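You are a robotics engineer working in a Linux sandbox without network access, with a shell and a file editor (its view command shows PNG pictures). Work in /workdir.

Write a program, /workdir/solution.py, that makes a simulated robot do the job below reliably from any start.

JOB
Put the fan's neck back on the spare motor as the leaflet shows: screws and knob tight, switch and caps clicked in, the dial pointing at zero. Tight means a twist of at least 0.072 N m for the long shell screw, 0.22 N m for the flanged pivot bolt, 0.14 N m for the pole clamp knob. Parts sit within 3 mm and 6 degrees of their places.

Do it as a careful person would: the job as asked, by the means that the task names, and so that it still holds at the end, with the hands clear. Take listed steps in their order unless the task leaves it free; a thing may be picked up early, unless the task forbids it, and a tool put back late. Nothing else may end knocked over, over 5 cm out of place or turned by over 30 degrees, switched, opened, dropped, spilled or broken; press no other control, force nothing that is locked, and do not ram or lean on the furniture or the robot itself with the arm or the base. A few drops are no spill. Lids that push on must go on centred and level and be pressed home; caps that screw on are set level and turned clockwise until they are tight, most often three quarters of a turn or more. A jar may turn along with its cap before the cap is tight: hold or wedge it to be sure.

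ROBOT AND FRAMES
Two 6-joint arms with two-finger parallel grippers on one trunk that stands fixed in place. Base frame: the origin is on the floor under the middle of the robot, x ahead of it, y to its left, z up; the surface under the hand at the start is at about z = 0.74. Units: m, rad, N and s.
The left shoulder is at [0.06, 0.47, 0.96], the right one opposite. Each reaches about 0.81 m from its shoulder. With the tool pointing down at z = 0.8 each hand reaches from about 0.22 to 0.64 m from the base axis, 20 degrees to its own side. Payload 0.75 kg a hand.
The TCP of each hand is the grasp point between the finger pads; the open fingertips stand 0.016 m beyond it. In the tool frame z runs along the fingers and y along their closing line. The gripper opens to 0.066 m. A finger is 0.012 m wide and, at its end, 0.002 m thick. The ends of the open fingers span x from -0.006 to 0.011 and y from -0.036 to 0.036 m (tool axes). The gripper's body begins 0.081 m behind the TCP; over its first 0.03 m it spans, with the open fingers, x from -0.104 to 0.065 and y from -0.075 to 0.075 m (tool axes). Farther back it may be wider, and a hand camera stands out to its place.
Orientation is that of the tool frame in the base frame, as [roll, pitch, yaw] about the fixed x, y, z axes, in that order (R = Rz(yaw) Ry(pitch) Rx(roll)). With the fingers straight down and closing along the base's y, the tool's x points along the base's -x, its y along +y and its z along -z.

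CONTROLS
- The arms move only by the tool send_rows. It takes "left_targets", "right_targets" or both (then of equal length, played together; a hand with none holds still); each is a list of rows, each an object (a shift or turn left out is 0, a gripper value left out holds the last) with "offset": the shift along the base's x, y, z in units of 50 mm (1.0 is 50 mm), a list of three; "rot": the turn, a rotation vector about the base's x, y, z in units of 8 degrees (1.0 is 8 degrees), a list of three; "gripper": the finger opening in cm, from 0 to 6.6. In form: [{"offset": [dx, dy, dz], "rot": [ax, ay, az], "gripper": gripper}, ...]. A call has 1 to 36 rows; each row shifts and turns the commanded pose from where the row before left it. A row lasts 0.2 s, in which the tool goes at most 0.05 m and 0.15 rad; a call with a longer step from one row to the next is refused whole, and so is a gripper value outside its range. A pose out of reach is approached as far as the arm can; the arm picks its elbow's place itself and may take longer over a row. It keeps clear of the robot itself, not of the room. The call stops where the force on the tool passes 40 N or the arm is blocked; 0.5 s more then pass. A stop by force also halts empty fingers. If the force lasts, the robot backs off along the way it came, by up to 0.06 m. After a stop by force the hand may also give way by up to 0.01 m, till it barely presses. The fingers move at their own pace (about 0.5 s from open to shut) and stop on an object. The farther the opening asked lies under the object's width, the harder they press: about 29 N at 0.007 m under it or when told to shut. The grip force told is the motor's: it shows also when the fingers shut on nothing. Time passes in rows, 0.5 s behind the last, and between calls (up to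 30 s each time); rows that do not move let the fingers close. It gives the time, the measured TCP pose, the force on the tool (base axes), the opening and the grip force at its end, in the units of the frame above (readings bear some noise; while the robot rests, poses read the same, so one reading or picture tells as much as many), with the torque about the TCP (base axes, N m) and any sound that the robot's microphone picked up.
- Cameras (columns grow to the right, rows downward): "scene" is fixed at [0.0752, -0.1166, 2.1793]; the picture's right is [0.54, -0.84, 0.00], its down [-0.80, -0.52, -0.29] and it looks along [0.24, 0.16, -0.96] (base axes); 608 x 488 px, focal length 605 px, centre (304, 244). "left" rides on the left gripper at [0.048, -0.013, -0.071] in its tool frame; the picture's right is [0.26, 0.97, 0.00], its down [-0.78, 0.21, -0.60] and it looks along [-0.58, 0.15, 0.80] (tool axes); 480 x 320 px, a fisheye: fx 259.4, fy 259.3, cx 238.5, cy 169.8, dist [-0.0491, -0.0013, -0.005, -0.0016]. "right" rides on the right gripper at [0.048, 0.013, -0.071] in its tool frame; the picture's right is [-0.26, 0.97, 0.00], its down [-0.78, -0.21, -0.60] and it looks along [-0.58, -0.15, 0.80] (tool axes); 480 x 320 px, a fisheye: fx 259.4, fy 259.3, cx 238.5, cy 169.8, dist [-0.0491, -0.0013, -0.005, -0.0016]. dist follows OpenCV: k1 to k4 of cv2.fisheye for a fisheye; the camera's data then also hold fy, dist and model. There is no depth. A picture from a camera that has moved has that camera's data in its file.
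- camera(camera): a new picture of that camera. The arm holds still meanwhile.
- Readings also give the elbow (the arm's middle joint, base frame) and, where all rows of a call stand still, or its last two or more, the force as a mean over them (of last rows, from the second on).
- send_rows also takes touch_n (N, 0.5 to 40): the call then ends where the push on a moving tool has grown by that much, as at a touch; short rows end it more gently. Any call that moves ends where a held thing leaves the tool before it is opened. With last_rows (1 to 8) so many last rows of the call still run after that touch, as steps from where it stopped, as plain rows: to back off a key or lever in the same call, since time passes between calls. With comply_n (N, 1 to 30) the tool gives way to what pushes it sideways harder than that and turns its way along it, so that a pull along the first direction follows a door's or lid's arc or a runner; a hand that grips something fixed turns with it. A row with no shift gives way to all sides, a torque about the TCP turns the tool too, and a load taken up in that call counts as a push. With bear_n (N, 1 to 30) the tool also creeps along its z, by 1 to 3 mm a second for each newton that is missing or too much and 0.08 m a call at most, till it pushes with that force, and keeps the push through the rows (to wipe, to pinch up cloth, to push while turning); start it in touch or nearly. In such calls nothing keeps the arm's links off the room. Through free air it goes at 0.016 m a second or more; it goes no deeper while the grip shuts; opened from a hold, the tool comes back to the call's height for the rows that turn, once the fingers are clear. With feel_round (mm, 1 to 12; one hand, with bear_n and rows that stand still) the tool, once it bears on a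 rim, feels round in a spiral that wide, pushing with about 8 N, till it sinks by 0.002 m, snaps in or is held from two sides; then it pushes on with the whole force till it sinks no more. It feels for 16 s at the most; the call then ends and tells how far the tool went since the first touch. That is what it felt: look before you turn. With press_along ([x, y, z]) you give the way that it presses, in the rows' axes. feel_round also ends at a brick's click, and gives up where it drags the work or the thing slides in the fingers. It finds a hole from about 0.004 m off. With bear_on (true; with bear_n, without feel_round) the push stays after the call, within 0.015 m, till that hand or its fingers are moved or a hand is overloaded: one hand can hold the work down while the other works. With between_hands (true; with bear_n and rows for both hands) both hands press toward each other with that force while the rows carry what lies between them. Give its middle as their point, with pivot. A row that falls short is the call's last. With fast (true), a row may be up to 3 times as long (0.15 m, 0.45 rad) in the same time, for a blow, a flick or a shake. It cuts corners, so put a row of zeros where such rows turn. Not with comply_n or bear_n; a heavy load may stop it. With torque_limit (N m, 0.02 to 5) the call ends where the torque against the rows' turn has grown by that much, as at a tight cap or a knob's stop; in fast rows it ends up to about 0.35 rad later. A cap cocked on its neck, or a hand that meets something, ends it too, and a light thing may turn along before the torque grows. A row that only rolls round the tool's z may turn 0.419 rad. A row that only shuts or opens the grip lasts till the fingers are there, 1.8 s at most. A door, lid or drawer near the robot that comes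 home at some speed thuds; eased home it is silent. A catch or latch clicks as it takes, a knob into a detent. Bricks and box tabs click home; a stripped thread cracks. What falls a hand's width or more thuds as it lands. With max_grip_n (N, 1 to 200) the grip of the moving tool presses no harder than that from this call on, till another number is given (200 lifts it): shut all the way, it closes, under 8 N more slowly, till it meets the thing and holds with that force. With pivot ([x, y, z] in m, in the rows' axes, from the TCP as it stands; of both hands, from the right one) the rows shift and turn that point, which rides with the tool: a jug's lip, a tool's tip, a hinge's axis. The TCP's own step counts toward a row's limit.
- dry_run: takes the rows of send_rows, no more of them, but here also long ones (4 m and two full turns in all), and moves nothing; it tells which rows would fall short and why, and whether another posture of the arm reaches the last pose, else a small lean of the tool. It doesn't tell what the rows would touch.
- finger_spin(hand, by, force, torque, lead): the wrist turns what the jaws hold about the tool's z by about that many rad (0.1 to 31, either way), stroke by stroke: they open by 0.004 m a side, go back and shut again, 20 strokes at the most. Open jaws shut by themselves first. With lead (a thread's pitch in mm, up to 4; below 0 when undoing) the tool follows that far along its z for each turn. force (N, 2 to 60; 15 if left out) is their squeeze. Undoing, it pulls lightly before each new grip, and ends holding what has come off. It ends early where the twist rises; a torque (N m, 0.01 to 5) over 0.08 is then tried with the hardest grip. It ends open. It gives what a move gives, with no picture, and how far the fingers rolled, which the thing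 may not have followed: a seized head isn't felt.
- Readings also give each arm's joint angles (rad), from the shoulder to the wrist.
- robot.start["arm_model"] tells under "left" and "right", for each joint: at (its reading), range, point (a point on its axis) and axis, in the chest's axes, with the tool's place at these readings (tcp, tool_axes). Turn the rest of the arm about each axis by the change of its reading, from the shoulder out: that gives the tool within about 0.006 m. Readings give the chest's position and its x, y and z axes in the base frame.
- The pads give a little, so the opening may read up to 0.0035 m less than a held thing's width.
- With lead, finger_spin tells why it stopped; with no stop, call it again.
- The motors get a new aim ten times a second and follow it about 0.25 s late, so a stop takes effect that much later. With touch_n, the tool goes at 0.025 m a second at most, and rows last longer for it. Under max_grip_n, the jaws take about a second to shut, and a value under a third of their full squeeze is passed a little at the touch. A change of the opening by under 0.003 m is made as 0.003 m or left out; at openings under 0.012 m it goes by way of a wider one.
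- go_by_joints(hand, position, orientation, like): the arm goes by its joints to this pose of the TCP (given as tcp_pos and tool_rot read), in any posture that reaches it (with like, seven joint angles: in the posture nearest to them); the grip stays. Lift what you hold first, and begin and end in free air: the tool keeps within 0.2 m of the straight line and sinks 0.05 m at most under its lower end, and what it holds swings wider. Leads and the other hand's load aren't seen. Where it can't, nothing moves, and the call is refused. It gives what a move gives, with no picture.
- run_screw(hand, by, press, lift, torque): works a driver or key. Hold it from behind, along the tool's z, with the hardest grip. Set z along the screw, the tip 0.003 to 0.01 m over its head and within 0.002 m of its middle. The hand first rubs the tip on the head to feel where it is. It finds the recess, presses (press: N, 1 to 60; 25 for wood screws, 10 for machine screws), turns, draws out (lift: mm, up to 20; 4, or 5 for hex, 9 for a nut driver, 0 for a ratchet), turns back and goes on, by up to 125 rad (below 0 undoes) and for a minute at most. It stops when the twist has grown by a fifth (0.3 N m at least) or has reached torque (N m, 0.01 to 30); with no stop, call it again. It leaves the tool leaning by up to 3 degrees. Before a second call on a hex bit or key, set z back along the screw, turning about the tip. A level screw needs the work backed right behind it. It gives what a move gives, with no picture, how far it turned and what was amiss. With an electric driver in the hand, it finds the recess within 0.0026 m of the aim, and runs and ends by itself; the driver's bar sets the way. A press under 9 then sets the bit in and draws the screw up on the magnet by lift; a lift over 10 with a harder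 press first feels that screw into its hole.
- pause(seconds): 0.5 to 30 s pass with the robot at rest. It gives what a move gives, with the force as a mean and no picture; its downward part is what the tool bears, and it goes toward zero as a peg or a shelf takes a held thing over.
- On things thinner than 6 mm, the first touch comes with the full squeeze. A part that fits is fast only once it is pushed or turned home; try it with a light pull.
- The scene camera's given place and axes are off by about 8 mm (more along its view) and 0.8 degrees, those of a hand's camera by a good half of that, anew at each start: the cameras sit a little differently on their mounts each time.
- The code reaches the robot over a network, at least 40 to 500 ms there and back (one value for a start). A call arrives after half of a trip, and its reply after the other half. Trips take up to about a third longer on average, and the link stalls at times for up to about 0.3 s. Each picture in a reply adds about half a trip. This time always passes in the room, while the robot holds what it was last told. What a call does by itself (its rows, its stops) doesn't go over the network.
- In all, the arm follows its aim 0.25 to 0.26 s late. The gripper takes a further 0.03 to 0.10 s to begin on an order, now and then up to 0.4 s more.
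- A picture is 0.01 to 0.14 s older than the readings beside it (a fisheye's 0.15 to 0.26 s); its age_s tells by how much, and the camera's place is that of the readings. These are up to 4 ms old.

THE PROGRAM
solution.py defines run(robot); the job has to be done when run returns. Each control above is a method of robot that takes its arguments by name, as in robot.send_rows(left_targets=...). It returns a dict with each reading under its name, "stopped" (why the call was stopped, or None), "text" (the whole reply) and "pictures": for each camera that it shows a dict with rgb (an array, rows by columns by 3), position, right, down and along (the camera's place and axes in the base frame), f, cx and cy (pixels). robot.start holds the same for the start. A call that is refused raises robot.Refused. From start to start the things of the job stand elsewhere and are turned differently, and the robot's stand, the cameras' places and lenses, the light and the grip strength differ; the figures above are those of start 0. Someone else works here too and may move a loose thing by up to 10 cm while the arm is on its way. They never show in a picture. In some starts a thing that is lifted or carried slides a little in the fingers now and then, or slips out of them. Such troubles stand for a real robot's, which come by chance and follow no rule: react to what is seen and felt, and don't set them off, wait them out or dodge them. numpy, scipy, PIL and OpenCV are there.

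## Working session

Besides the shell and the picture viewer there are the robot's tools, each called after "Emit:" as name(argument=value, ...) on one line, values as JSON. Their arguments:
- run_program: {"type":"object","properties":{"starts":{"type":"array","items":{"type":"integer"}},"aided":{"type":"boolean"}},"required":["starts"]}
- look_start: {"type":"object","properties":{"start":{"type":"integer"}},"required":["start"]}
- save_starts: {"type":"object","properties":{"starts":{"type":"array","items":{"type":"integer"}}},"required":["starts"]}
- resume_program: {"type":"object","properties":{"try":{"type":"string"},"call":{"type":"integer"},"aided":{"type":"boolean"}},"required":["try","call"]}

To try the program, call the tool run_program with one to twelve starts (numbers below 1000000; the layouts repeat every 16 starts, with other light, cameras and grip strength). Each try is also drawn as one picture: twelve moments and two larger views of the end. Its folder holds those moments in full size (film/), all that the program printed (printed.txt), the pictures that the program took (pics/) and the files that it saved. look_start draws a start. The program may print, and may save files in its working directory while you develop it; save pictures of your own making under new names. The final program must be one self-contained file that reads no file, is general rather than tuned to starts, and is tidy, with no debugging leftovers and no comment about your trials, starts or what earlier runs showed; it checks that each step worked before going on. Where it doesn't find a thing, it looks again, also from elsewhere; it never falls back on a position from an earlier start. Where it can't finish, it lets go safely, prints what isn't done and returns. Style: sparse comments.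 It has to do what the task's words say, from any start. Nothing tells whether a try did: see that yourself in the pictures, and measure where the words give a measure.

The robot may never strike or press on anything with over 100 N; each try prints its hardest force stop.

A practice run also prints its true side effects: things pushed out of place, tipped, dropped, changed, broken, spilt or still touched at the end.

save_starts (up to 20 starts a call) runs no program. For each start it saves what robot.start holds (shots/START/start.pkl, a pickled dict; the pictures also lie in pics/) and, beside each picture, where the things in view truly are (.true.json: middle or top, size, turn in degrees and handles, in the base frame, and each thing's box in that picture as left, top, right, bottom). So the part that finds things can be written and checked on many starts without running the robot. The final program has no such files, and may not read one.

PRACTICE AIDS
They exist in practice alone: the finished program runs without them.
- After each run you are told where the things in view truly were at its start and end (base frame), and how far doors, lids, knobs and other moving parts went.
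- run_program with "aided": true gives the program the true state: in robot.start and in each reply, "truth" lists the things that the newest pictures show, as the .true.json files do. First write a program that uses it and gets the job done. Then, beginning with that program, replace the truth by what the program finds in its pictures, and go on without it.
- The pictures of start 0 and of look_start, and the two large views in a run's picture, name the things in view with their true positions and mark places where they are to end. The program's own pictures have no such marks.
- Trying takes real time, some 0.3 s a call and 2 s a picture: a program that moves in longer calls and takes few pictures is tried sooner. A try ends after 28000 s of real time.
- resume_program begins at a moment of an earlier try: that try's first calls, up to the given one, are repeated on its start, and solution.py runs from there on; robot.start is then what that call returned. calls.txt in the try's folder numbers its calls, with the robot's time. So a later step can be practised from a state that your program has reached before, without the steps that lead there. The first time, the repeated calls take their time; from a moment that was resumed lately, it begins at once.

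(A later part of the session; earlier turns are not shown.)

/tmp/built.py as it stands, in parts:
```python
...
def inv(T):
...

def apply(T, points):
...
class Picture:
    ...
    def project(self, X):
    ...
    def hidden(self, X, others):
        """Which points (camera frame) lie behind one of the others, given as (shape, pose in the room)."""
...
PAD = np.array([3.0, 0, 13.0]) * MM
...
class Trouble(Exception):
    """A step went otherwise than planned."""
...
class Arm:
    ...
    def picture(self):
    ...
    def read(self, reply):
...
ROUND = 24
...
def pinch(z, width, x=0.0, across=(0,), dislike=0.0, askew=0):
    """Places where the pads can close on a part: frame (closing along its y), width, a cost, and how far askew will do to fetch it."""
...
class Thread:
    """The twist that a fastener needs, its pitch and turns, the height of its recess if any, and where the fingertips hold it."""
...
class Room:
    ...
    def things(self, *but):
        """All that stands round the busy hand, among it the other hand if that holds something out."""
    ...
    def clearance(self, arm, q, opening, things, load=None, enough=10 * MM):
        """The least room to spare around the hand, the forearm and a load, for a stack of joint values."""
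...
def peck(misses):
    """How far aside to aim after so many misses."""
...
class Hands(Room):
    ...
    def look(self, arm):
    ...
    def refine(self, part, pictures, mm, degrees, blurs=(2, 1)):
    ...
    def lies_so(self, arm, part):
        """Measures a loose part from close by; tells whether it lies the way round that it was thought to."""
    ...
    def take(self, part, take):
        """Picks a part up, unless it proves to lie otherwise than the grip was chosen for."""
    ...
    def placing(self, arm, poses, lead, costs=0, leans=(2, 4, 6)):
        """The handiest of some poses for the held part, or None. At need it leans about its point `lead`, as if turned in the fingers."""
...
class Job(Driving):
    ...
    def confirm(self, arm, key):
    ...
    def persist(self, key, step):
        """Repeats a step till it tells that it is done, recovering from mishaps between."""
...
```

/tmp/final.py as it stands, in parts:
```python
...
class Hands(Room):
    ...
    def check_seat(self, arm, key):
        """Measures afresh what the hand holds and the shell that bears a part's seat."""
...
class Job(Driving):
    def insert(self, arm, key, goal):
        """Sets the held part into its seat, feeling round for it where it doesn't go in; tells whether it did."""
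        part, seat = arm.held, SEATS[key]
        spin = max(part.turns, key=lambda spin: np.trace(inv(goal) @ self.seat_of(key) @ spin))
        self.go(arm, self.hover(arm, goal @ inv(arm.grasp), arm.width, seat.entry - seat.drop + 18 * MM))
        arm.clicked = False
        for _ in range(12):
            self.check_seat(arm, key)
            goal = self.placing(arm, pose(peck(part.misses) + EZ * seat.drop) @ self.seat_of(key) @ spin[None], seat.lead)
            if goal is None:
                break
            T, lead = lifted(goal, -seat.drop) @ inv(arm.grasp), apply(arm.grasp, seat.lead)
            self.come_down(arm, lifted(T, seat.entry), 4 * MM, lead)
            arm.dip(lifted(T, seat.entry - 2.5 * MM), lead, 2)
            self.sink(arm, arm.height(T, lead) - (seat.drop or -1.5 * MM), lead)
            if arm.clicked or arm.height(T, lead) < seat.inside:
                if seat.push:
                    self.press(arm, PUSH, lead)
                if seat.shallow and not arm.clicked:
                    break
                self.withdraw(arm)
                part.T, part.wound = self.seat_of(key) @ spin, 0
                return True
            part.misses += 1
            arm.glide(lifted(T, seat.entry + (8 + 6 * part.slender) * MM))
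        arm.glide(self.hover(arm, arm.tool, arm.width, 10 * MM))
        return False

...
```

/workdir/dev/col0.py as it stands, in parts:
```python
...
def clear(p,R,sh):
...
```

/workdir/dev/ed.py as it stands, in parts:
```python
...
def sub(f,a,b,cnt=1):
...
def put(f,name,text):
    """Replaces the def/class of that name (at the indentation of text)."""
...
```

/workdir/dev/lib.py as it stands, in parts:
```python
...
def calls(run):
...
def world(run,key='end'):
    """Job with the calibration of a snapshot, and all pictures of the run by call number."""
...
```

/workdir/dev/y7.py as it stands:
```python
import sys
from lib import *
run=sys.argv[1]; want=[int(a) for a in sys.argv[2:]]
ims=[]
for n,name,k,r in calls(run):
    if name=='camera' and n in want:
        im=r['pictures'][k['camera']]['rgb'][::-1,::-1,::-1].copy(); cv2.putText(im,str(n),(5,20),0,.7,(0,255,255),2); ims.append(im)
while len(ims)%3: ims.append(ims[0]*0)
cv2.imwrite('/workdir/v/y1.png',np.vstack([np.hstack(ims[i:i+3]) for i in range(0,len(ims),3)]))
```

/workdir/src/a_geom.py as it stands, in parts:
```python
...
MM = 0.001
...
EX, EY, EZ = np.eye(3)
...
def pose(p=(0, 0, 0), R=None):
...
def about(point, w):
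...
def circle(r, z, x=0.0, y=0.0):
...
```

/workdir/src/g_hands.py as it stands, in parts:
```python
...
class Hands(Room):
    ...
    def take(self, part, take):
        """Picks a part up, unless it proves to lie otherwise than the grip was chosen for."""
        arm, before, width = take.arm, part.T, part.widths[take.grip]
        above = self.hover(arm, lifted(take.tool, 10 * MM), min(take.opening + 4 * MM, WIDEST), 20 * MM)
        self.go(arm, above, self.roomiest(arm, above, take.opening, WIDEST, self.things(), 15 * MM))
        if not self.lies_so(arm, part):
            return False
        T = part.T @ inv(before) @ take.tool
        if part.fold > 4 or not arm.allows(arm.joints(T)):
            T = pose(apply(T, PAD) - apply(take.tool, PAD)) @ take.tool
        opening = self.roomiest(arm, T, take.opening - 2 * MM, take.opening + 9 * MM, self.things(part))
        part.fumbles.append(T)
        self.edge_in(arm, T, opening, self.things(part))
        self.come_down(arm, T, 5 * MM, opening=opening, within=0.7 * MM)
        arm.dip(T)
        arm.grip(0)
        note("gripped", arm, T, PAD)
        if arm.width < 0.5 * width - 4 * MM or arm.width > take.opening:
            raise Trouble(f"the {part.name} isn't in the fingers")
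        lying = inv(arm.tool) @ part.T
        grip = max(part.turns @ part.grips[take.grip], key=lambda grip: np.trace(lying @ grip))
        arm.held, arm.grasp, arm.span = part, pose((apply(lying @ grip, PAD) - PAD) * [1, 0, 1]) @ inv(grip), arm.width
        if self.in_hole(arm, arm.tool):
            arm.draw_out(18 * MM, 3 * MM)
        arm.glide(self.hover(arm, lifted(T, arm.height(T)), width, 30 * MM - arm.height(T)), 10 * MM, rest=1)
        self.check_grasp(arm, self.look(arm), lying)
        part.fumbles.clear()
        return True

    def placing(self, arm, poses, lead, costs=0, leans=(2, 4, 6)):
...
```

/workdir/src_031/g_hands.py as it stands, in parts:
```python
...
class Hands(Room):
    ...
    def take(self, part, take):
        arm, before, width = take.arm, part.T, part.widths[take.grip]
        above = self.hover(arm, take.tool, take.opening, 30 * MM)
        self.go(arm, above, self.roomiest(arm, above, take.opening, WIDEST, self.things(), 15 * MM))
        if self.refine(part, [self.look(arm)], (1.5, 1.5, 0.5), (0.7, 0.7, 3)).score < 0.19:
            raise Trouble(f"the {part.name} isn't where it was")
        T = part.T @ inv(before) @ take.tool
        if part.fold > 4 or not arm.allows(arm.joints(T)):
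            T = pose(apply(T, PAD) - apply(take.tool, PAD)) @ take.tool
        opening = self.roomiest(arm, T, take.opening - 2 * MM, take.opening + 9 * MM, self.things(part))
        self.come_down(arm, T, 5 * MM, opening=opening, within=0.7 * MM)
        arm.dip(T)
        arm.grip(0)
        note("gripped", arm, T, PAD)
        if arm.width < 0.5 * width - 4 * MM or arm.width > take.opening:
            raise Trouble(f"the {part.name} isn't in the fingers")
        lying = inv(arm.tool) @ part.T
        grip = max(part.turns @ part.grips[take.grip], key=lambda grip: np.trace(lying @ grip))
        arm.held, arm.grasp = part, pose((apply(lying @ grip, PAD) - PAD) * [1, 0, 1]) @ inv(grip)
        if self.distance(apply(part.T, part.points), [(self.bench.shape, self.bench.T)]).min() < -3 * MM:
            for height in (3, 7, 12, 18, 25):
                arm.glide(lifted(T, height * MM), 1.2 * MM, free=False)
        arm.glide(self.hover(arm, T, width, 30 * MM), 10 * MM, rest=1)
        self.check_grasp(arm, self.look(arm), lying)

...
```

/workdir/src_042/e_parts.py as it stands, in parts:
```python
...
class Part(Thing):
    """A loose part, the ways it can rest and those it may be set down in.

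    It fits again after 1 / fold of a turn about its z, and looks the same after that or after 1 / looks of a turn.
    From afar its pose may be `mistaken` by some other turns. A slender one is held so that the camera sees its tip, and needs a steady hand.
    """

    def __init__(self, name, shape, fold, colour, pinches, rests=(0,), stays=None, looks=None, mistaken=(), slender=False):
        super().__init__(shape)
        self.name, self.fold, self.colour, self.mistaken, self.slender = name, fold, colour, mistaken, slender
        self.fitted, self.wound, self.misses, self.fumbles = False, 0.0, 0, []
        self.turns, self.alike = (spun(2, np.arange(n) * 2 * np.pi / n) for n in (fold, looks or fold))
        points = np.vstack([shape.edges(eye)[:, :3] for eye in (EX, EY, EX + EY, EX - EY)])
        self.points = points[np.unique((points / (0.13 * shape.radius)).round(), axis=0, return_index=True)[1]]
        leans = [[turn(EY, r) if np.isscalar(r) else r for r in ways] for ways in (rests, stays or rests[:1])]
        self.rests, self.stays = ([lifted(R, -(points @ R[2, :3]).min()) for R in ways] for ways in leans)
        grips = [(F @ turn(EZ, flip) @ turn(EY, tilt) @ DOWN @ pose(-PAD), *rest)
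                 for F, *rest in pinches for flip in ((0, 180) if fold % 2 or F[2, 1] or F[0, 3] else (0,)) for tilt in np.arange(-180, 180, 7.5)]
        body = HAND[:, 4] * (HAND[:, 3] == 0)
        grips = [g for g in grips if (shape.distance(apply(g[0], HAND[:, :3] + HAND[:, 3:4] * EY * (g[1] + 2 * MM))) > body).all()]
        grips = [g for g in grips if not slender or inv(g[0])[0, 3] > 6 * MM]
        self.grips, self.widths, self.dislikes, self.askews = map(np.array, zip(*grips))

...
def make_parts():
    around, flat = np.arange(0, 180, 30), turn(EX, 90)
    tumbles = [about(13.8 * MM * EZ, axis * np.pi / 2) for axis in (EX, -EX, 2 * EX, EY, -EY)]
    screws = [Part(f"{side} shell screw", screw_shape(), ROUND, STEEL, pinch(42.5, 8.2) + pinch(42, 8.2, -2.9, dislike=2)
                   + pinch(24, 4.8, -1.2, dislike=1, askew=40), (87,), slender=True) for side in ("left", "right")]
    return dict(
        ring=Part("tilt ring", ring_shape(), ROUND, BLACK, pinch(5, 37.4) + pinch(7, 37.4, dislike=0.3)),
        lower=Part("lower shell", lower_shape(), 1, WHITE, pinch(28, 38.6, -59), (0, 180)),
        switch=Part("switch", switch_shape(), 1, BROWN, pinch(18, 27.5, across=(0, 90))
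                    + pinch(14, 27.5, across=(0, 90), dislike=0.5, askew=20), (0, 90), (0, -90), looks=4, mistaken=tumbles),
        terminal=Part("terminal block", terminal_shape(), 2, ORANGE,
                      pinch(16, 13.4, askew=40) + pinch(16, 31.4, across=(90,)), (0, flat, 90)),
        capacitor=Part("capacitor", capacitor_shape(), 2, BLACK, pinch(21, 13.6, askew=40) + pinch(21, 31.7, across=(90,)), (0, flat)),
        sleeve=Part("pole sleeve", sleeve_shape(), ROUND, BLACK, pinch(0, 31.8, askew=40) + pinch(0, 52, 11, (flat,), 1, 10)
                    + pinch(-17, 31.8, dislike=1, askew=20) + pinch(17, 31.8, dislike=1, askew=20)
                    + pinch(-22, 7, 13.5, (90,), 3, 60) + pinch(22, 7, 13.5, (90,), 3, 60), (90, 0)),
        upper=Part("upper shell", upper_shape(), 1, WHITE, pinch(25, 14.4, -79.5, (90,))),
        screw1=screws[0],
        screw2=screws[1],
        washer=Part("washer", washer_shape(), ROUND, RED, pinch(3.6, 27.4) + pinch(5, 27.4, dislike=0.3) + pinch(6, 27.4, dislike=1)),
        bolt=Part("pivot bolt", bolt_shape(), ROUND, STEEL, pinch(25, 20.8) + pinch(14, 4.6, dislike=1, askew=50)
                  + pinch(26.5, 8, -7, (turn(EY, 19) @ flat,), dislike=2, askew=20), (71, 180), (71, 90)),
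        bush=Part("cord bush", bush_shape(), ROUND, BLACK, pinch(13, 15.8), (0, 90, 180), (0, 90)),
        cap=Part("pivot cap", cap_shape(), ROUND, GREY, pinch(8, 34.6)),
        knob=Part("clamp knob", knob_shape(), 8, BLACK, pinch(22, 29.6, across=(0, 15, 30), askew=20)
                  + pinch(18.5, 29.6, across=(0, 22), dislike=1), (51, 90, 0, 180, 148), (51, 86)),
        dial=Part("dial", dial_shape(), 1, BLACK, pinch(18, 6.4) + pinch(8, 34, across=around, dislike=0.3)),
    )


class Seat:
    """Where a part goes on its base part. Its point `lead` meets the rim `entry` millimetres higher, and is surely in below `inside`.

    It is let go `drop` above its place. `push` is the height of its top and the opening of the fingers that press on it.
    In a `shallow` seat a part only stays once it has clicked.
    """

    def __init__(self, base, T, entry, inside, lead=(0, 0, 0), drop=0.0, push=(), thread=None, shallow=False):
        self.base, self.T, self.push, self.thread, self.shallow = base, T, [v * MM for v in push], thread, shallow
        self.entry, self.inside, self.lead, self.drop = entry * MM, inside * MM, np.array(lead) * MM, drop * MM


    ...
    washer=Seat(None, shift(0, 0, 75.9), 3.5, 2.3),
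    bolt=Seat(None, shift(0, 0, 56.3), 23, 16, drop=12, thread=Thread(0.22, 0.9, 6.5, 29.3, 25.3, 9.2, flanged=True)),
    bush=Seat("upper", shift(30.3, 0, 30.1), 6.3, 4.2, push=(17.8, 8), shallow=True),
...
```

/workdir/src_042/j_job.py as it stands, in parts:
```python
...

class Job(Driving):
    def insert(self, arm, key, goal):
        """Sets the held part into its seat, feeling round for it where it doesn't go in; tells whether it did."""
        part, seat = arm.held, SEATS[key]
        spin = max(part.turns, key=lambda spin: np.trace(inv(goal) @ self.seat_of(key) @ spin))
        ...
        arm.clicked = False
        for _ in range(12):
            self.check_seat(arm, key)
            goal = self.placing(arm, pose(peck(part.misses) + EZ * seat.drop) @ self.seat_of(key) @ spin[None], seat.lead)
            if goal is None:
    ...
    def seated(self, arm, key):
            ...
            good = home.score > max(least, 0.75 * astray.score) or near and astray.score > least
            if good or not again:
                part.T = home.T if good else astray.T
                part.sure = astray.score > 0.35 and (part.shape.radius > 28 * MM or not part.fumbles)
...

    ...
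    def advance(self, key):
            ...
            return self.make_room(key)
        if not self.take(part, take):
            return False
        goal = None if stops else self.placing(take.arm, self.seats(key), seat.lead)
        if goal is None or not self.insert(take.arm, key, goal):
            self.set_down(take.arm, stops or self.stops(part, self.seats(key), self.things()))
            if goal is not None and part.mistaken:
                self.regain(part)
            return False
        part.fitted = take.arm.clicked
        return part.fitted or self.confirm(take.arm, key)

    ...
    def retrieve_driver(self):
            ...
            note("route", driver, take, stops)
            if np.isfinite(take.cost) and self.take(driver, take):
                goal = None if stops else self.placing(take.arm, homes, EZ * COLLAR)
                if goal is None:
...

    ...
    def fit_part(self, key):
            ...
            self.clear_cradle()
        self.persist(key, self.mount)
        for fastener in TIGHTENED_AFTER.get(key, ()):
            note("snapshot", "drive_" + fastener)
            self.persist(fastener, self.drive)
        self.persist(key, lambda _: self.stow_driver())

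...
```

```bash
cd /workdir; W=190 dev/L 042_start190 "STEP switch" "STEP terminal" | grep -v "^   \|sink\|picture" | head -64; for k in switch bush cap; do echo -n "$k: "; for r in runs/04[012]_start*; do sed -n "/STEP $k /,/STEP/p" $r/log.txt > /tmp/x.txt; [ -s /tmp/x.txt ] || continue; echo -n "$(grep -c 'route' /tmp/x.txt)/$(grep -c inserted /tmp/x.txt) "; done; echo; done; grep "seen switch" runs/04[012]*/log.txt | cut -d: -f2 | cut -c1-110 | awk '{print $5}' | sort | uniq -c
```

```text
185 286s STEP switch real 382 cpu 36
185 286s route switch 1.81 left via tilt 25 slope -8 w 28 open 37
189 298s refine switch n 224 score 0.33 moved 0.1,0.4,-0.2 0.3,0.0,-1.9 est-true 0.3,0.4,0.2 tilt 90/90 yaw -102/-173.0
190 300s gripped -0.5,-0.1,0.1 rot -0.0,0.1,0.0 F -0.3,0.5,3.5 w 35.2 z 49.6
197 305s gripped -0.0,-0.9,1.1 rot -0.2,-0.1,-0.0 F 4.1,-4.5,-1.9 w 35.2 z 45.7
201 309s gripped 0.7,0.6,0.2 rot 0.1,0.0,0.1 F 13.6,-19.0,-6.8 w 35.2 z 40.0
208 314s gripped 0.6,1.3,0.1 rot 0.3,0.1,0.1 F 1.5,-1.7,-5.7 w 35.2 z 34.9
221 325s gripped -0.7,3.0,-7.7 rot 0.8,0.4,0.0 F -7.5,10.2,4.6 w 0.0 z 17.4
221 325s TROUBLE the switch isn't in the fingers
236 358s rack 0.33 101
236 358s route switch 1.47 right direct tilt 37 slope -0 w 28 open 34
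239 364s refine switch n 309 score 0.35 moved -0.0,0.1,-0.1 0.4,0.5,-0.5 est-true 0.4,1.1,0.1 tilt 89/90 yaw -41/-151.0
249 374s gripped -0.7,-0.3,-2.2 rot 0.7,0.1,-0.1 F -3.1,-5.2,4.0 w 27.0 z 20.3
251 376s grasp switch n 307 score 0.38 moved 0.4,0.0,-0.4 -1.0,-0.8,1.4 est-true -0.1,0.2,-0.1 tilt 90/90 yaw -81/115.0
252 378s TEXT stopped in row 4 (right hand): the held thing left the tool; the commanded pose is now the measured one
253 379s TROUBLE the right arm was stopped
269 410s rack 0.25 45
269 410s rack 0.31 83
269 410s route switch 3.02 left via tilt 12 slope 10 w 28 open 42
272 424s refine switch n 280 score 0.38 moved 0.2,-0.6,-0.1 0.6,-0.2,-0.5 est-true 0.1,0.6,0.0 tilt 90/90 yaw -119/-35.0
278 431s gripped -1.4,-1.0,-0.1 rot -0.1,0.3,-0.3 F -16.5,20.8,3.3 w 27.4 z 26.6
280 434s grasp switch n 339 score 0.28 moved -2.0,3.4,1.3 -6.4,0.3,-1.8 est-true 0.6,0.5,0.4 tilt 90/90 yaw -151/32.0
293 451s refine switch n 351 score 0.31 moved -0.6,1.2,-0.0 0.0,-0.0,3.1 est-true -0.3,0.9,0.2 tilt 90/90 yaw -101/-180.0
293 451s route switch 1.56 right direct tilt 37 slope 0 w 28 open 34
298 466s refine switch n 330 score 0.31 moved -0.6,-1.2,-0.4 -1.1,0.6,0.2 est-true -0.8,-0.3,-0.2 tilt 91/90 yaw 62/-180.0
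298 466s refine switch n 301 score 0.40 moved -16.6,-0.9,17.0 2.3,-88.8,0.0 est-true -17.4,-1.2,16.8 tilt 2/90 yaw -180/-180.0 REVERSED
298 466s route switch 0.09 left direct tilt 2 slope -2 w 28 open 34
303 476s refine switch n 304 score 0.19 moved 1.0,1.6,-0.1 0.2,-0.8,1.1 est-true -16.4,0.4,16.7 tilt 2/90 yaw -178/-180.0
310 484s gripped 0.8,-0.1,1.6 rot 0.4,-0.1,-0.2 F -2.5,4.9,6.7 w 28.9 z 32.7
312 485s grasp switch n 360 score 0.24 moved 1.9,2.1,2.6 0.5,9.8,0.4 est-true -14.0,0.0,19.5 tilt 11/102 yaw -179/-177.0
315 491s grasp switch n 345 score 0.24 moved -0.1,-0.0,0.3 0.3,-0.1,-0.3 est-true 0.3,-17.3,17.2 tilt 0/90 yaw -90/-131.0
315 491s refine lower shell n 1171 score 0.54 moved -0.2,0.1,0.0 0.1,0.2,-0.2 est-true -0.2,0.1,-0.1 tilt 0/0 yaw 0/-90.0
322 497s inserted 2.3,-1.6,14.0 rot -0.8,-0.5,0.0 F -0.5,0.5,8.4 w 28.5 z 99.4
324 498s grasp switch n 339 score 0.22 moved -0.1,-0.5,-0.6 1.6,-0.4,-0.2 est-true -0.2,-16.9,16.1 tilt 2/89 yaw -90/106.0
324 498s refine lower shell n 1268 score 0.50 moved -0.1,1.2,0.2 -0.2,-0.1,0.0 est-true -0.2,1.3,-1.0 tilt 0/2 yaw 0/-90.0
331 504s inserted 3.3,-1.8,13.5 rot -0.3,-0.6,-0.4 F -10.6,10.3,8.9 w 28.1 z 99.6
333 505s grasp switch n 330 score 0.23 moved -0.0,-0.2,-0.3 1.0,-0.1,0.1 est-true -0.0,-17.3,17.1 tilt 1/90 yaw -90/157.0
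333 505s refine lower shell n 1279 score 0.51 moved -0.6,0.6,0.3 0.5,0.1,-0.1 est-true 0.2,0.9,0.1 tilt 0/0 yaw 0/-90.0
342 513s inserted 4.1,-1.9,13.0 rot -0.2,-0.6,-0.0 F -5.7,5.2,9.5 w 28.1 z 99.4
344 514s grasp switch n 323 score 0.24 moved -0.1,-0.2,-0.2 1.0,-0.1,-0.2 est-true 0.9,-16.8,17.0 tilt 2/89 yaw -90/137.0
344 514s refine lower shell n 1242 score 0.50 moved -0.4,1.2,0.5 0.4,-0.0,-0.6 est-true -0.3,1.2,0.4 tilt 1/0 yaw -1/-91.0
353 522s inserted 2.3,-1.7,12.4 rot 0.1,-1.0,-0.1 F -0.9,0.0,9.9 w 27.8 z 99.3
355 522s grasp switch n 315 score 0.24 moved 0.0,-0.1,-0.1 0.2,-0.0,-0.1 est-true 0.5,-17.5,16.6 tilt 1/89 yaw -91/138.0
355 522s refine lower shell n 1216 score 0.51 moved 0.2,-0.1,-0.2 0.1,0.3,-0.1 est-true -0.1,1.1,-0.2 tilt 0/0 yaw -1/-91.0
366 532s inserted 1.9,-0.8,13.5 rot -1.1,0.1,0.3 F -10.1,10.4,8.1 w 27.8 z 99.8
368 532s grasp switch n 323 score 0.26 moved -0.0,-0.2,-0.3 1.1,-0.1,-0.1 est-true 0.6,-18.3,16.4 tilt 1/89 yaw -91/121.0
368 532s refine lower shell n 1267 score 0.49 moved 1.0,-1.4,0.8 -0.6,-0.6,-0.1 est-true -0.2,0.8,-0.5 tilt 1/2 yaw -1/-91.0
380 543s inserted 2.5,-1.2,12.5 rot -0.4,-1.0,0.3 F -1.1,0.0,9.5 w 27.4 z 100.1
382 544s grasp switch n 316 score 0.22 moved 0.0,-0.1,-0.2 0.8,-0.2,-0.0 est-true -0.6,-18.1,17.0 tilt 1/90 yaw -91/101.0
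382 544s refine lower shell n 1297 score 0.50 moved -0.7,-0.2,0.8 -0.5,-0.0,-0.1 est-true 0.2,-0.5,-0.1 tilt 1/2 yaw -1/-91.0
393 553s inserted 3.0,-1.1,13.6 rot -0.9,-0.5,0.1 F 2.3,-1.1,8.7 w 27.4 z 101.7
395 554s grasp switch n 325 score 0.24 moved -0.0,-0.0,-0.1 0.2,0.1,0.0 est-true -1.3,-17.3,17.3 tilt 1/91 yaw -91/-102.0
395 554s refine lower shell n 1286 score 0.50 moved -0.6,0.4,0.1 -0.2,0.2,-0.0 est-true -0.4,-0.2,-0.6 tilt 1/1 yaw -1/-91.0
406 563s inserted 3.7,0.6,14.5 rot -2.9,1.2,0.4 F 1.3,-0.8,12.0 w 27.4 z 101.9
408 564s grasp switch n 327 score 0.25 moved -0.0,-0.0,-0.2 0.3,-0.5,-0.3 est-true 0.0,-16.7,16.9 tilt 1/90 yaw -91/-151.0
408 564s refine lower shell n 1289 score 0.51 moved 0.0,-0.3,0.0 0.1,-0.2,0.4 est-true -0.4,0.4,0.1 tilt 0/1 yaw -0/-90.0
416 571s inserted 1.8,-1.3,12.9 rot -0.4,-0.9,-0.3 F -9.0,7.5,10.2 w 27.4 z 100.5
418 572s grasp switch n 324 score 0.24 moved -0.0,-0.0,-0.0 0.0,0.3,0.1 est-true -0.2,-16.6,16.3 tilt 0/90 yaw -90/160.0
418 572s refine lower shell n 1292 score 0.49 moved 0.0,0.6,0.6 -0.7,-0.2,-0.1 est-true -0.3,0.9,-0.5 tilt 1/2 yaw -1/-91.0
425 578s inserted 2.0,-1.2,12.8 rot -0.2,-0.9,-0.3 F -2.7,4.3,10.0 w 27.0 z 100.9
427 578s grasp switch n 306 score 0.24 moved -0.0,-0.0,0.1 0.5,-0.1,0.2 est-true -0.3,-17.1,16.7 tilt 0/90 yaw -91/-175.0
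427 578s refine lower shell n 1266 score 0.51 moved 0.5,-0.2,0.5 -0.5,-0.2,0.1 est-true 0.2,0.6,-0.4 tilt 1/2 yaw -1/-91.0
438 588s inserted 2.5,-1.9,13.1 rot -0.6,-0.7,-0.2 F 5.2,-4.6,13.0 w 27.0 z 101.1
440 589s grasp switch n 306 score 0.18 moved 0.1,-0.0,-0.5 -1.8,-0.1,-0.4 est-true -0.3,-17.0,16.0 tilt 3/90 yaw -91/-167.0
switch: 3/2 1/3 1/2 2/2 2/2 1/2 2/2 2/2 2/2 2/2 2/2 2/2 2/2 2/2 2/2 2/2 2/2 2/2 2/2 2/2 2/2 2/2 2/2 2/2 7/14 1/2 2/2 1/2 2/2 2/2 
bush: 2/2 1/3 1/2 1/2 1/3 1/2 1/3 2/2 1/2 7/54 1/2 2/2 1/4 1/2 1/2 2/2 12/22 1/5 2/3 1/2 1/2 1/4 2/2 1/2 1/3 1/2 2/2 1/2 2/2 
cap: 2/2 2/2 2/2 1/2 1/2 2/2 1/3 1/2 1/2 2/2 2/3 1/2 1/2 1/2 2/2 2/2 2/2 1/2 1/2 1/2 1/2 2/2 1/2 1/2 1/2 2/2 2/2 2/2 
     36 True
```

```bash
cd /workdir/dev; export OMP_NUM_THREADS=1 OPENBLAS_NUM_THREADS=1; cat > z7.py <<'E'
from lib import *
run='042_start190'; job,P=world(run,'switch'); L={n:(name,r) for n,name,k,r in calls(run)}
print(sorted(k for k in P if 180<k<260)); arm=job.arms[0]; p=job.parts['switch']; print('bench',job.bench.T[:3,3]); print(inv(job.bench.T)@p.T)
for n in range(188,226):
    name,r=L[n]
    t=[t for t in r.get('truth') or [] if 'switch' in t['name']]
    if 'clock' in r:
        arm.read(r); q=arm.q[None]
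        print(n,name,apply(inv(job.bench.T)@arm.tool,PAD)*1e3,'w %.1f'%(arm.width*1e3),arm.force,'clear %.1f self %.1f'%(job.clearance(arm,q,arm.width,job.things(p))[0]*1e3,job.clearance(arm,q,arm.width,[(p.shape,p.T)])[0]*1e3),[(x['centre'],x.get('turn')) for x in t],[l for l in r['text'].splitlines() if 'heard' in l])
    else: print(n,name,[(x['centre'],x.get('turn')) for x in t])
E
python z7.py; python y7.py 042_start190 189 224 226 228 239 | tail -1
```

```text
[185, 189, 228, 233, 236, 239, 251]
bench [0.51 0.13 0.74]
[[-0.   -0.11 -0.99 -0.01]
 [-0.    0.99 -0.11 -0.08]
 [ 1.    0.   -0.    0.01]
 [ 0.    0.    0.    1.  ]]
188 go_by_joints [-22.85 -80.58  77.96] w 51.1 [-14.5  18.1   1.1] clear 10.0 self 10.0 [] []
189 camera [([0.473, 0.048, 0.754], None)]
190 send_rows [-23.8  -80.73  38.93] w 35.2 [-0.3  0.5  3.5] clear 2.6 self 2.8 [] []
191 send_rows [-23.18 -81.11  34.86] w 35.2 [ 1.7 -2.7  3.7] clear 1.5 self 2.7 [] []
192 go_by_joints [-22.99 -81.48  34.88] w 35.2 [  9.5 -13.2  -2.8] clear 1.7 self 3.1 [] []
193 go_by_joints [-24.01 -80.18  34.96] w 35.2 [-9.6 12.6 -0.8] clear 1.4 self 1.7 [] []
194 go_by_joints [-24.01 -80.19  34.96] w 35.2 [-8.5 10.6 -0.2] clear 1.4 self 1.7 [] []
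195 go_by_joints [-23.66 -80.65  35.57] w 35.2 [-7.4  9.6  0. ] clear 2.1 self 2.2 [] []
196 go_by_joints [-21.62 -83.63  38.37] w 35.2 [ 5.9 -6.6  0.8] clear 5.3 self 5.4 [] []
197 go_by_joints [-23.32 -81.51  35.  ] w 35.2 [ 4.1 -4.5 -1.9] clear 1.8 self 3.1 [] []
198 send_rows [-22.61 -80.68  26.92] w 35.2 [-0.9  0.2  4.1] clear -1.0 self 2.3 [] []
199 go_by_joints [-23.09 -79.73  26.9 ] w 35.2 [ 7.5 -9.5 -8.1] clear -1.6 self 1.3 [] []
200 go_by_joints [-23.11 -79.4   28.07] w 35.2 [-0.8  0.5 -6.5] clear -1.8 self 1.0 [] []
201 go_by_joints [-22.68 -80.08  29.27] w 35.2 [ 13.6 -19.   -6.8] clear -1.3 self 1.7 [] []
202 send_rows [-22.22 -79.99  21.9 ] w 35.2 [ 3.2 -3.1  4.1] clear -0.6 self 1.8 [] []
203 go_by_joints [-24.14 -79.52  21.7 ] w 35.2 [ 0.4 -0.7 -7.5] clear -1.4 self 1.0 [] []
204 go_by_joints [-22.7  -80.82  25.53] w 35.2 [ 17.5 -22.6  -6.9] clear -1.0 self 2.5 [] []
205 go_by_joints [-22.68 -80.09  25.68] w 35.2 [-7.   9.4  3.6] clear -1.6 self 1.7 [] []
206 go_by_joints [-22.11 -80.73  24.25] w 35.2 [-14.4  19.7   3. ] clear -0.9 self 2.2 [] []
207 go_by_joints [-22.3  -80.35  24.23] w 35.2 [ 16.9 -21.6  -8.2] clear -1.1 self 2.0 [] []
208 go_by_joints [-22.78 -79.41  24.21] w 35.2 [ 1.5 -1.7 -5.7] clear -1.9 self 1.0 [] []
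209 send_rows [-22.46 -83.15  20.18] w 35.2 [ 1.6 -1.9  2.9] clear 1.6 self -0.2 [] []
210 go_by_joints [-22.5  -82.99  18.28] w 35.2 [ 2.9 -4.8  3.5] clear 1.2 self -0.5 [] []
211 go_by_joints [-22.97 -82.12  16.35] w 35.2 [ 3.4 -4.3  3.3] clear 0.5 self 0.4 [] []
212 go_by_joints [-22.97 -82.12  16.35] w 35.2 [ 3.9 -4.4  4. ] clear 0.5 self 0.4 [] []
213 go_by_joints [-22.94 -81.17  15.4 ] w 35.2 [-8.6 12.1  6.7] clear -0.0 self 0.8 [] []
214 go_by_joints [-22.94 -81.17  15.4 ] w 35.2 [-9.6 13.   6. ] clear -0.0 self 0.8 [] []
215 go_by_joints [-22.69 -80.98  15.11] w 34.8 [-13.5  18.    7.2] clear 0.2 self 0.6 [] []
216 go_by_joints [-22.6  -81.17  15.11] w 34.8 [ 2.7 -2.8  6.2] clear 0.3 self 0.6 [] []
217 go_by_joints [-22.6  -81.17  15.11] w 34.8 [-1.4  1.8  6.8] clear 0.3 self 0.6 [] []
218 go_by_joints [-22.41 -81.55  15.13] w 34.8 [-1.2  2.   7.1] clear 0.6 self 0.6 [] []
219 go_by_joints [-21.38 -81.07  15.13] w 34.8 [ 4.1 -4.7  6. ] clear 0.0 self 0.5 [] []
220 go_by_joints [-20.96 -81.39  14.72] w 34.8 [ 4.4 -5.1  6.6] clear 0.2 self 0.1 [] []
221 send_rows [-24.18 -77.69   6.63] w 0.0 [-7.5 10.2  4.6] clear 4.4 self -14.0 [] []
222 send_rows [-24.18 -77.69   6.63] w 14.1 [ 1.9 -3.1  0. ] clear -0.3 self -9.0 [] []
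223 send_rows [-25.14 -78.39  86.7 ] w 14.1 [ 1.9 -2.1 -8.4] clear 10.0 self 10.0 [] []
224 send_rows [-24.32 -78.89  92.12] w 65.9 [-2.7  3.2 -7.5] clear 10.0 self 10.0 [] []
225 send_rows [-48.36 -66.53 184.28] w 65.9 [-0.2 -1.3 -6. ] clear 10.0 self 10.0 [] []
```

```bash
cd /workdir/dev; export OMP_NUM_THREADS=1 OPENBLAS_NUM_THREADS=1; sed -i 's/range(188,226)/(228,233,236,239)/' z7.py; python z7.py | tail -4; grep -n "def cradle_shape" -A12 ../src/b_shapes.py; grep -n "def stands_shape" -A16 ../src/b_shapes.py; python y7.py 042_start190 189 228 239
```

```text
228 camera [([0.436, -0.002, 0.754], None)]
233 camera [([0.436, -0.002, 0.754], None)]
236 camera [([0.436, -0.002, 0.754], None)]
239 camera [([0.436, -0.002, 0.754], None)]
17:def cradle_shape():
18-    plate, seat, cheek, gap, side, step, saddle = 9.4, 55.8, 71.9, 19.9, 33.0, 40.1, (-167.4, -145.7)
19-    solids = [
20-        box((-175.3, step), 91.0, (0, plate)),
21-        box((step, 181.0), (-71.6, 87.4), (0, plate)),
22-        box((-99.5, -44.5), 59.0, (plate, 45.4)),
23-        box(saddle, 2 * gap, (plate, seat), False),
24-        box(saddle, (gap, side), (plate, cheek)),
25-        box(saddle, (-side, -gap), (plate, cheek)),
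26-        box((-13.5, 13.1), 30.8, (plate, 48.5)),
27-    ]
28-    marks = [circle(3.7, plate + 0.3, x, y) for x in (-129.6, 20.5) for y in (-37.9, 37.9)]
29-    marks += [line((x, -gap, seat), (x, gap, seat)) for x in saddle]
48:def stands_shape():
49-    rack_top, block_top, tray, rail, rails, seat_top = 26.1, 70.0, 5.8, 6.4, (-172.0, -127.3), 12.2
50-    solids = [
51-        box((28.2, 62.1), (-284.6, -154.9), (0, rack_top)),
52-        box((-13.7, 35.9), (-382.9, -333.4), (0, block_top)),
53-        box((-183.5, -116.2), (-154.7, -95.3), (0, tray)),
54-        box(rails, (-140.8, -135.6), (tray, rail)),
55-        box(rails, (-114.0, -108.8), (tray, rail)),
56-        box((-139.7, -109.6), (-374.7, -344.7), (0, seat_top)),
57-        box((-208.4, -191.0), (-319.7, -280.2), (0, 8.8)),
58-    ]
59-    row = 45.2
60-    marks = [circle(3.1, rack_top, row, -229.7), circle(3.0, rack_top, row, -263.7),
61-             circle(4.0, block_top, 11.1, -358.1), circle(5.5, seat_top, -124.6, -359.8)]
62-    return Shape(solids, marks)
63-
64-
```

View /workdir/v/y1.png

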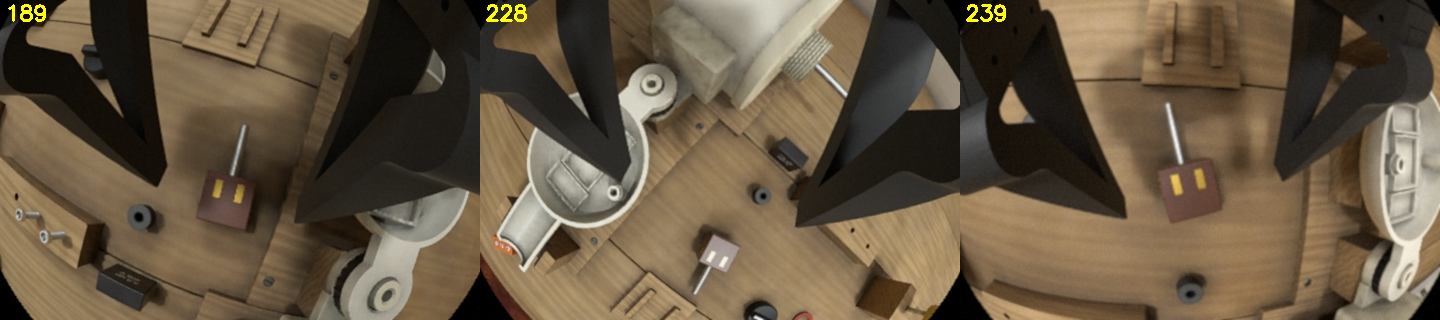

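```bash
cd /workdir/dev; export OMP_NUM_THREADS=1 OPENBLAS_NUM_THREADS=1; cat > /tmp/e.py <<'E'
from ed import *
put('g','lies_so','')
sub('g','''        """Picks a part up, unless it proves to lie otherwise than the grip was chosen for."""
''','''        """Measures a loose part from close by and picks it up."""
''')
sub('g','''        if not self.lies_so(arm, part):
            return False
        T = part.T @ inv(before) @ take.tool
        if part.fold > 4 or not''','''        if self.refine(part, [self.look(arm)], (1.5, 1.5, 0.5), (0.7, 0.7, 3)).score < 0.19:
            raise Trouble(f"the {part.name} isn't where it was")
        T = part.T @ inv(before) @ take.tool
        if 4 < part.fold < ROUND or not''')
sub('g','''        part.fumbles.clear()
        return True
''','''        part.fumbles.clear()
''')
sub('j','''        if not self.take(part, take):
            return False
        goal = None if stops''','''        self.take(part, take)
        goal = None if stops''')
sub('j','''            if goal is not None and part.mistaken:''','''            if goal is not None and part.deceptive:''')
sub('j','''        part.fitted = take.arm.clicked
        return part.fitted or self.confirm(take.arm, key)''','''        part.fitted, part.presses = take.arm.clicked, part.presses + bool(seat.push)
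        return part.fitted or part.presses > 3 or self.confirm(take.arm, key)''')
sub('j','''        if not self.take(part, take):
            return False
        poses, there''','''        self.take(part, take)
        poses, there''')
sub('j','''            if np.isfinite(take.cost) and self.take(driver, take):
''','''            if np.isfinite(take.cost):
                self.take(driver, take)
''')
sub('j','''        self.persist(key, self.mount)
''','''        self.persist(key, self.mount)
        if not self.parts[key].fitted:
            raise Trouble(f"the {self.parts[key].name} sits in its place but doesn't click")
''')
sub('e','From afar its pose may be `mistaken` by some other turns. A slender','In a deceptive one, one face may pass for another. A slender')
sub('e','looks=None, mistaken=(), slender=False','looks=None, deceptive=False, slender=False')
sub('e','self.mistaken, self.slender = name, fold, colour, mistaken, slender','self.deceptive, self.slender = name, fold, colour, deceptive, slender')
sub('e','self.fitted, self.wound, self.misses, self.fumbles = False, 0.0, 0, []','self.fitted, self.wound, self.misses, self.presses, self.fumbles = False, 0.0, 0, 0, []')
sub('e','''    tumbles = [about(13.8 * MM * EZ, axis * np.pi / 2) for axis in (EX, -EX, 2 * EX, EY, -EY)]
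''','')
sub('e','mistaken=tumbles','deceptive=True')
sub('e','pinch(14, 4.6, dislike=1, askew=50)','pinch(11, 4.6, dislike=1, askew=50)')
sub('e','''    In a `shallow` seat a part only stays once it has clicked.
''','''    In a `shallow` seat a part only stays once it has clicked. One that hides its lead from the camera is fed in `blind`.
''')
sub('e','thread=None, shallow=False):\n        self.base, self.T, self.push, self.thread, self.shallow = base, T, [v * MM for v in push], thread, shallow','thread=None, shallow=False, blind=False):\n        self.base, self.T, self.push, self.thread, self.shallow, self.blind = base, T, [v * MM for v in push], thread, shallow, blind')
sub('e','drop=12, thread=Thread(0.22, 0.9, 6.5, 29.3, 25.3, 9.2, flanged=True))','drop=12, thread=Thread(0.22, 0.9, 6.5, 29.3, 25.3, 9.2, flanged=True), blind=True)')
sub('j','''            goal = self.placing(arm, pose(peck(part.misses) + EZ * seat.drop)''','''            aside = 3 * peck(part.misses + 1) if seat.blind else peck(part.misses)
            goal = self.placing(arm, pose(aside + EZ * seat.drop)''')
sub('j','''            if good or not again:
''','''            good = good and not (key == "bolt" and washer_shows(home.T, pictures[0]))
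            if good or not again:
''')
sub('j','''

class Job(''','''

def washer_shows(T, picture):
    """Whether a picture shows the red washer where the flange of a bolt at T would cover it."""
    X = apply(inv(picture.T) @ T, np.vstack([circle(radius, 25.3)[:, :3] for radius in (6, 7.5, 9)]))
    red, green, _ = cv2.remap(picture.rgb, picture.project(X)[None].astype("f4"), None, cv2.INTER_LINEAR)[0].T
    return np.mean((red > 1.6 * green) & ~picture.hidden(X, [])) > 0.08


class Job(''')
E
PYTHONPATH=.:$PYTHONPATH python /tmp/e.py; grep -n "def circle" -A6 ../src/a_geom.py; grep -n "mistaken\|lies_so" ../src/* hooks.py m_job.py aid.py smoke.py; grep -n "def snapshot" -A14 hooks.py; cat smoke.py | head -50
```

```text
131:def circle(r, z, x=0.0, y=0.0):
132-    n = max(16, round(2 * np.pi * r))
133-    a = (np.arange(n) + 0.5) * 2 * np.pi / n
134-    c, s, o = np.cos(a), np.sin(a), np.zeros(n)
135-    return np.stack([(x + r * c) * MM, (y + r * s) * MM, o + z * MM, -s, c, o], 1)
136-
137-
65:def snapshot(key):
66-    J=JOB; pickle.dump(dict(n=SPY.n,start=SPY.start,truth=SPY.truth,bench=J.bench.T,driver=J.driver.T,memo=(J.meeting,J.collar_grip,{k:p.wound for k,p in J.parts.items()}),leaflet=J.leaflet.T,busy=J.arms.index(J.busy or J.arms[0]),parts={k:(p.T,p.sure,p.fitted) for k,p in J.parts.items()},arms=[{k:getattr(a,k) for k in ARMKEYS} for a in J.arms],held=[[k for k,p in dict(J.parts,driver=J.driver).items() if p is a.held] for a in J.arms]),open('state_%s.pkl'%key,'wb'))
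67-    CFG['mark']=SPY.n; say('STEP',key,'real %.0f cpu %.0f'%(time.time()-T0,time.process_time()))
68-def _locked(old):
69-    import fcntl,ctypes
70-    def new(self,pictures,*a):
71-        with open('/tmp/locate%d.lock'%(os.getpid()%2),'w') as f:
72-            fcntl.flock(f,fcntl.LOCK_EX); r=old(self,pictures,*a)
73-            for p in (pictures if isinstance(pictures,list) else a[0]): p.maps={}
74-            ctypes.CDLL(None).malloc_trim(0); return r
75-    return new
76-for _n in('locate','register'): setattr(Search,_n,_locked(getattr(Search,_n)))
77-def begin(robot):
78-    global LOGF,SPY,JOB
79-    CFG.update(CFG.get('by',{}).get(int(os.getcwd().split('start')[-1].split('_')[0]),{}))
import lib,traceback
from lib import *
job,P=world('034_start78','screw2'); d=[r for n,name,k,r in calls('034_start69') if name=='camera'][-1]['pictures']['left']; N=[0]
class R(Stub):
    def camera(s,camera): return {'pictures':{camera:d}}
    def send_rows(s,**k):
        for side in('left','right'):
            for r in k.get(side+'_targets',[]):
                if 'gripper' in r: job.arms[side=='right'].width=max(r['gripper']/100,W[0])
    def go_by_joints(s,**k): pass
W=[.008]
def mv(a,aim,reply,mend=True): a.aim=aim; a.q=aim-(a.aim_for(aim,a.way)-aim); a.force=np.zeros(3); N[0]+=1
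Arm.moved=mv; job.robot=R(job.robot.start)
for a in job.arms: a.robot=job.robot; a.q=job.parked(a); a.aim=a.q; a.held=None
class F: score=.5; count=100
job.refine=lambda *a,**k:F; job.check_grasp=lambda *a:None; job.sight_bench=lambda p:None
job.seated=lambda *a:True
for w,f in ((.008,lambda:job.mount('screw2')),(.008,lambda:job.twirl('screw2')),(.027,lambda:job.drive('screw2')),(.027,job.stow_driver),(.02,lambda:job.mount('washer')),(.02,lambda:job.drive('bolt')),(.02,job.clear_hands),(.03,lambda:job.twirl('knob'))):
    W[0]=w; n=N[0]
    try: print(f(),N[0]-n)
    except Trouble as e: print('Trouble',e,N[0]-n)
```

```bash
cd /workdir/dev; export OMP_NUM_THREADS=1 OPENBLAS_NUM_THREADS=1; cat > /tmp/e.py <<'E'
from ed import *
sub('j','''        for _ in range(12):
            self.check_seat(arm, key)
            aside = 3 * peck(part.misses + 1)''','''        for tries in range(12):
            self.check_seat(arm, key)
            aside = 3 * peck(tries + 1)''')
E
PYTHONPATH=.:$PYTHONPATH python /tmp/e.py; python smoke.py 2>&1 | tail; python mk.py final /tmp/final.py; python unused.py /tmp/final.py; python t8.py 042_start183:bolt:bolt 042_start190:bolt:bolt 042_start195:bolt:bolt 040_start166:bolt:bolt; awk 'length>150' /tmp/final.py | head; wc /tmp/final.py
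```

```text
True 141
True 70
Trouble the right shell screw doesn't get tight 276
True 25
False 21
Trouble the pivot bolt doesn't get tight 509
None 27
Trouble the clamp knob doesn't get tight 365
local edges {'eye'}
unused __add__
attrs set()
never passed visible apart
never passed settle tries
never passed trim within
never passed showing count
never passed viewpoints count
never passed move_aside obstacles
2557 lines; longest 151
042_start183:bolt:bolt 2.5 right via tilt 45 az 90 slope -0 w 5 open 12 bite 4.0 spare 6.7 q4 0.66 q5 -1.3 [-0.01  0.    3.65] 5.4s
042_start183:bolt:bolt 2.5 right via tilt 45 az 90 slope -0 w 5 open 12 bite 4.0 spare 6.7 q4 0.66 q5 -1.3 [-0.01  0.    3.65] 5.4s
042_start183:bolt:bolt 2.5 right via tilt 45 az 90 slope -0 w 5 open 12 bite 4.0 spare 6.7 q4 0.66 q5 -1.3 [-0.01  0.    3.65] 5.2s
042_start190:bolt:bolt 0.8 right via tilt 4 az 41 slope -0 w 5 open 12 bite 2.5 spare 2.2 q4 0.61 q5 -0.2 [-2.41 -2.48 -1.17] 4.4s
042_start190:bolt:bolt 0.8 right via tilt 4 az 41 slope -0 w 5 open 12 bite 2.5 spare 2.2 q4 0.61 q5 -0.2 [-2.41 -2.48 -1.17] 4.6s
042_start190:bolt:bolt 0.8 right via tilt 4 az 41 slope -0 w 5 open 12 bite 2.5 spare 2.2 q4 0.61 q5 -0.2 [-2.41 -2.48 -1.17] 4.5s
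042_start195:bolt:bolt 8.2 left via tilt 26 az -54 slope -14 w 21 open 31 bite 8.5 spare 0.0 q4 0.86 q5 -0.5 [ 9.23 -3.63  3.26] 8.3s
042_start195:bolt:bolt 8.2 left via tilt 26 az -54 slope -15 w 21 open 31 bite 8.5 spare 0.1 q4 0.85 q5 -0.5 [ 9.33 -3.78  2.87] 8.6s
042_start195:bolt:bolt 6.9 left via tilt 23 az -46 slope -10 w 21 open 30 bite 4.0 spare -0.4 q4 0.96 q5 -0.5 [ 8.17 -2.58  6.53] 8.4s
040_start166:bolt:bolt 5.0 left via tilt 43 az -50 slope -5 w 8 open 15 bite 1.0 spare 0.5 q4 0.29 q5 -2.8 [ 2.8  10.49  8.46] 8.0s
040_start166:bolt:bolt 5.0 left via tilt 43 az -50 slope -5 w 8 open 15 bite 1.0 spare 0.5 q4 0.29 q5 -2.8 [ 2.8  10.49  8.46] 8.0s
040_start166:bolt:bolt 5.0 left via tilt 43 az -50 slope -5 w 8 open 15 bite 1.0 spare 0.5 q4 0.29 q5 -2.8 [ 2.8  10.49  8.46] 8.1s
        found = [(p.shape, p.T) for p in (self.bench, self.leaflet, self.trunk, self.driver, *self.parts.values()) if p.T is not None and p not in but]
  2557  17096 133682 /tmp/final.py
```

```bash
cd /workdir/dev; export OMP_NUM_THREADS=1 OPENBLAS_NUM_THREADS=1; cat > /tmp/e.py <<'E'
from ed import *
sub('f','''        found = [(p.shape, p.T) for p in (self.bench, self.leaflet, self.trunk, self.driver, *self.parts.values()) if p.T is not None and p not in but]
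''','''        known = (self.bench, self.leaflet, self.trunk, self.driver, *self.parts.values())
        found = [(p.shape, p.T) for p in known if p.T is not None and p not in but]
''')
E
PYTHONPATH=.:$PYTHONPATH python /tmp/e.py; cp -r ../src ../src_043; python mk.py m_job.py "dict(limit=9000, calls=4000)"; head -c 300 ../solution.py; grep -n "^CFG" ../solution.py ../runs/042_start190/solution.py; df -h /workdir | tail -1; du -sh ../runs
```

```text
import os
os.environ['OPENBLAS_NUM_THREADS']='1'
"""Puts the fan's neck back on the spare motor.

The hand cameras find things by laying the edges of their shapes on the pictures, and the cradle serves to calibrate the arms.
Each part is taken, set down and taken afresh where no grip reaches its sea../solution.py:2714:CFG=dict(limit=9000, calls=4000)
../runs/042_start190/solution.py:2717:CFG=dict(limit=9000, calls=800)
/dev/vda        252G   11G   71G  13% /
8.5G	../runs
```

```bash
cd /workdir/dev; grep -n "calls\|limit" hooks.py | cut -c1-220
```

```text
7:    def __init__(s,r,n=0): s.r=r; s.start=r.start; s.Refused=r.Refused; s.n=n; s.last=r.start; s.truth=r.start.get('truth'); s.f=open('calls.pkl','wb'); pickle.dump((n,'start',{},r.start),s.f)
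13:            if time.time()-T0>CFG.get('limit',2400) or s.n-CFG.get('mark',s.n)>CFG.get('calls',260): raise SystemExit('limit')
```

```bash
cd /workdir/dev; python mk.py m_job.py "dict(limit=9000, calls=900)"
```

```text
(no output)
```

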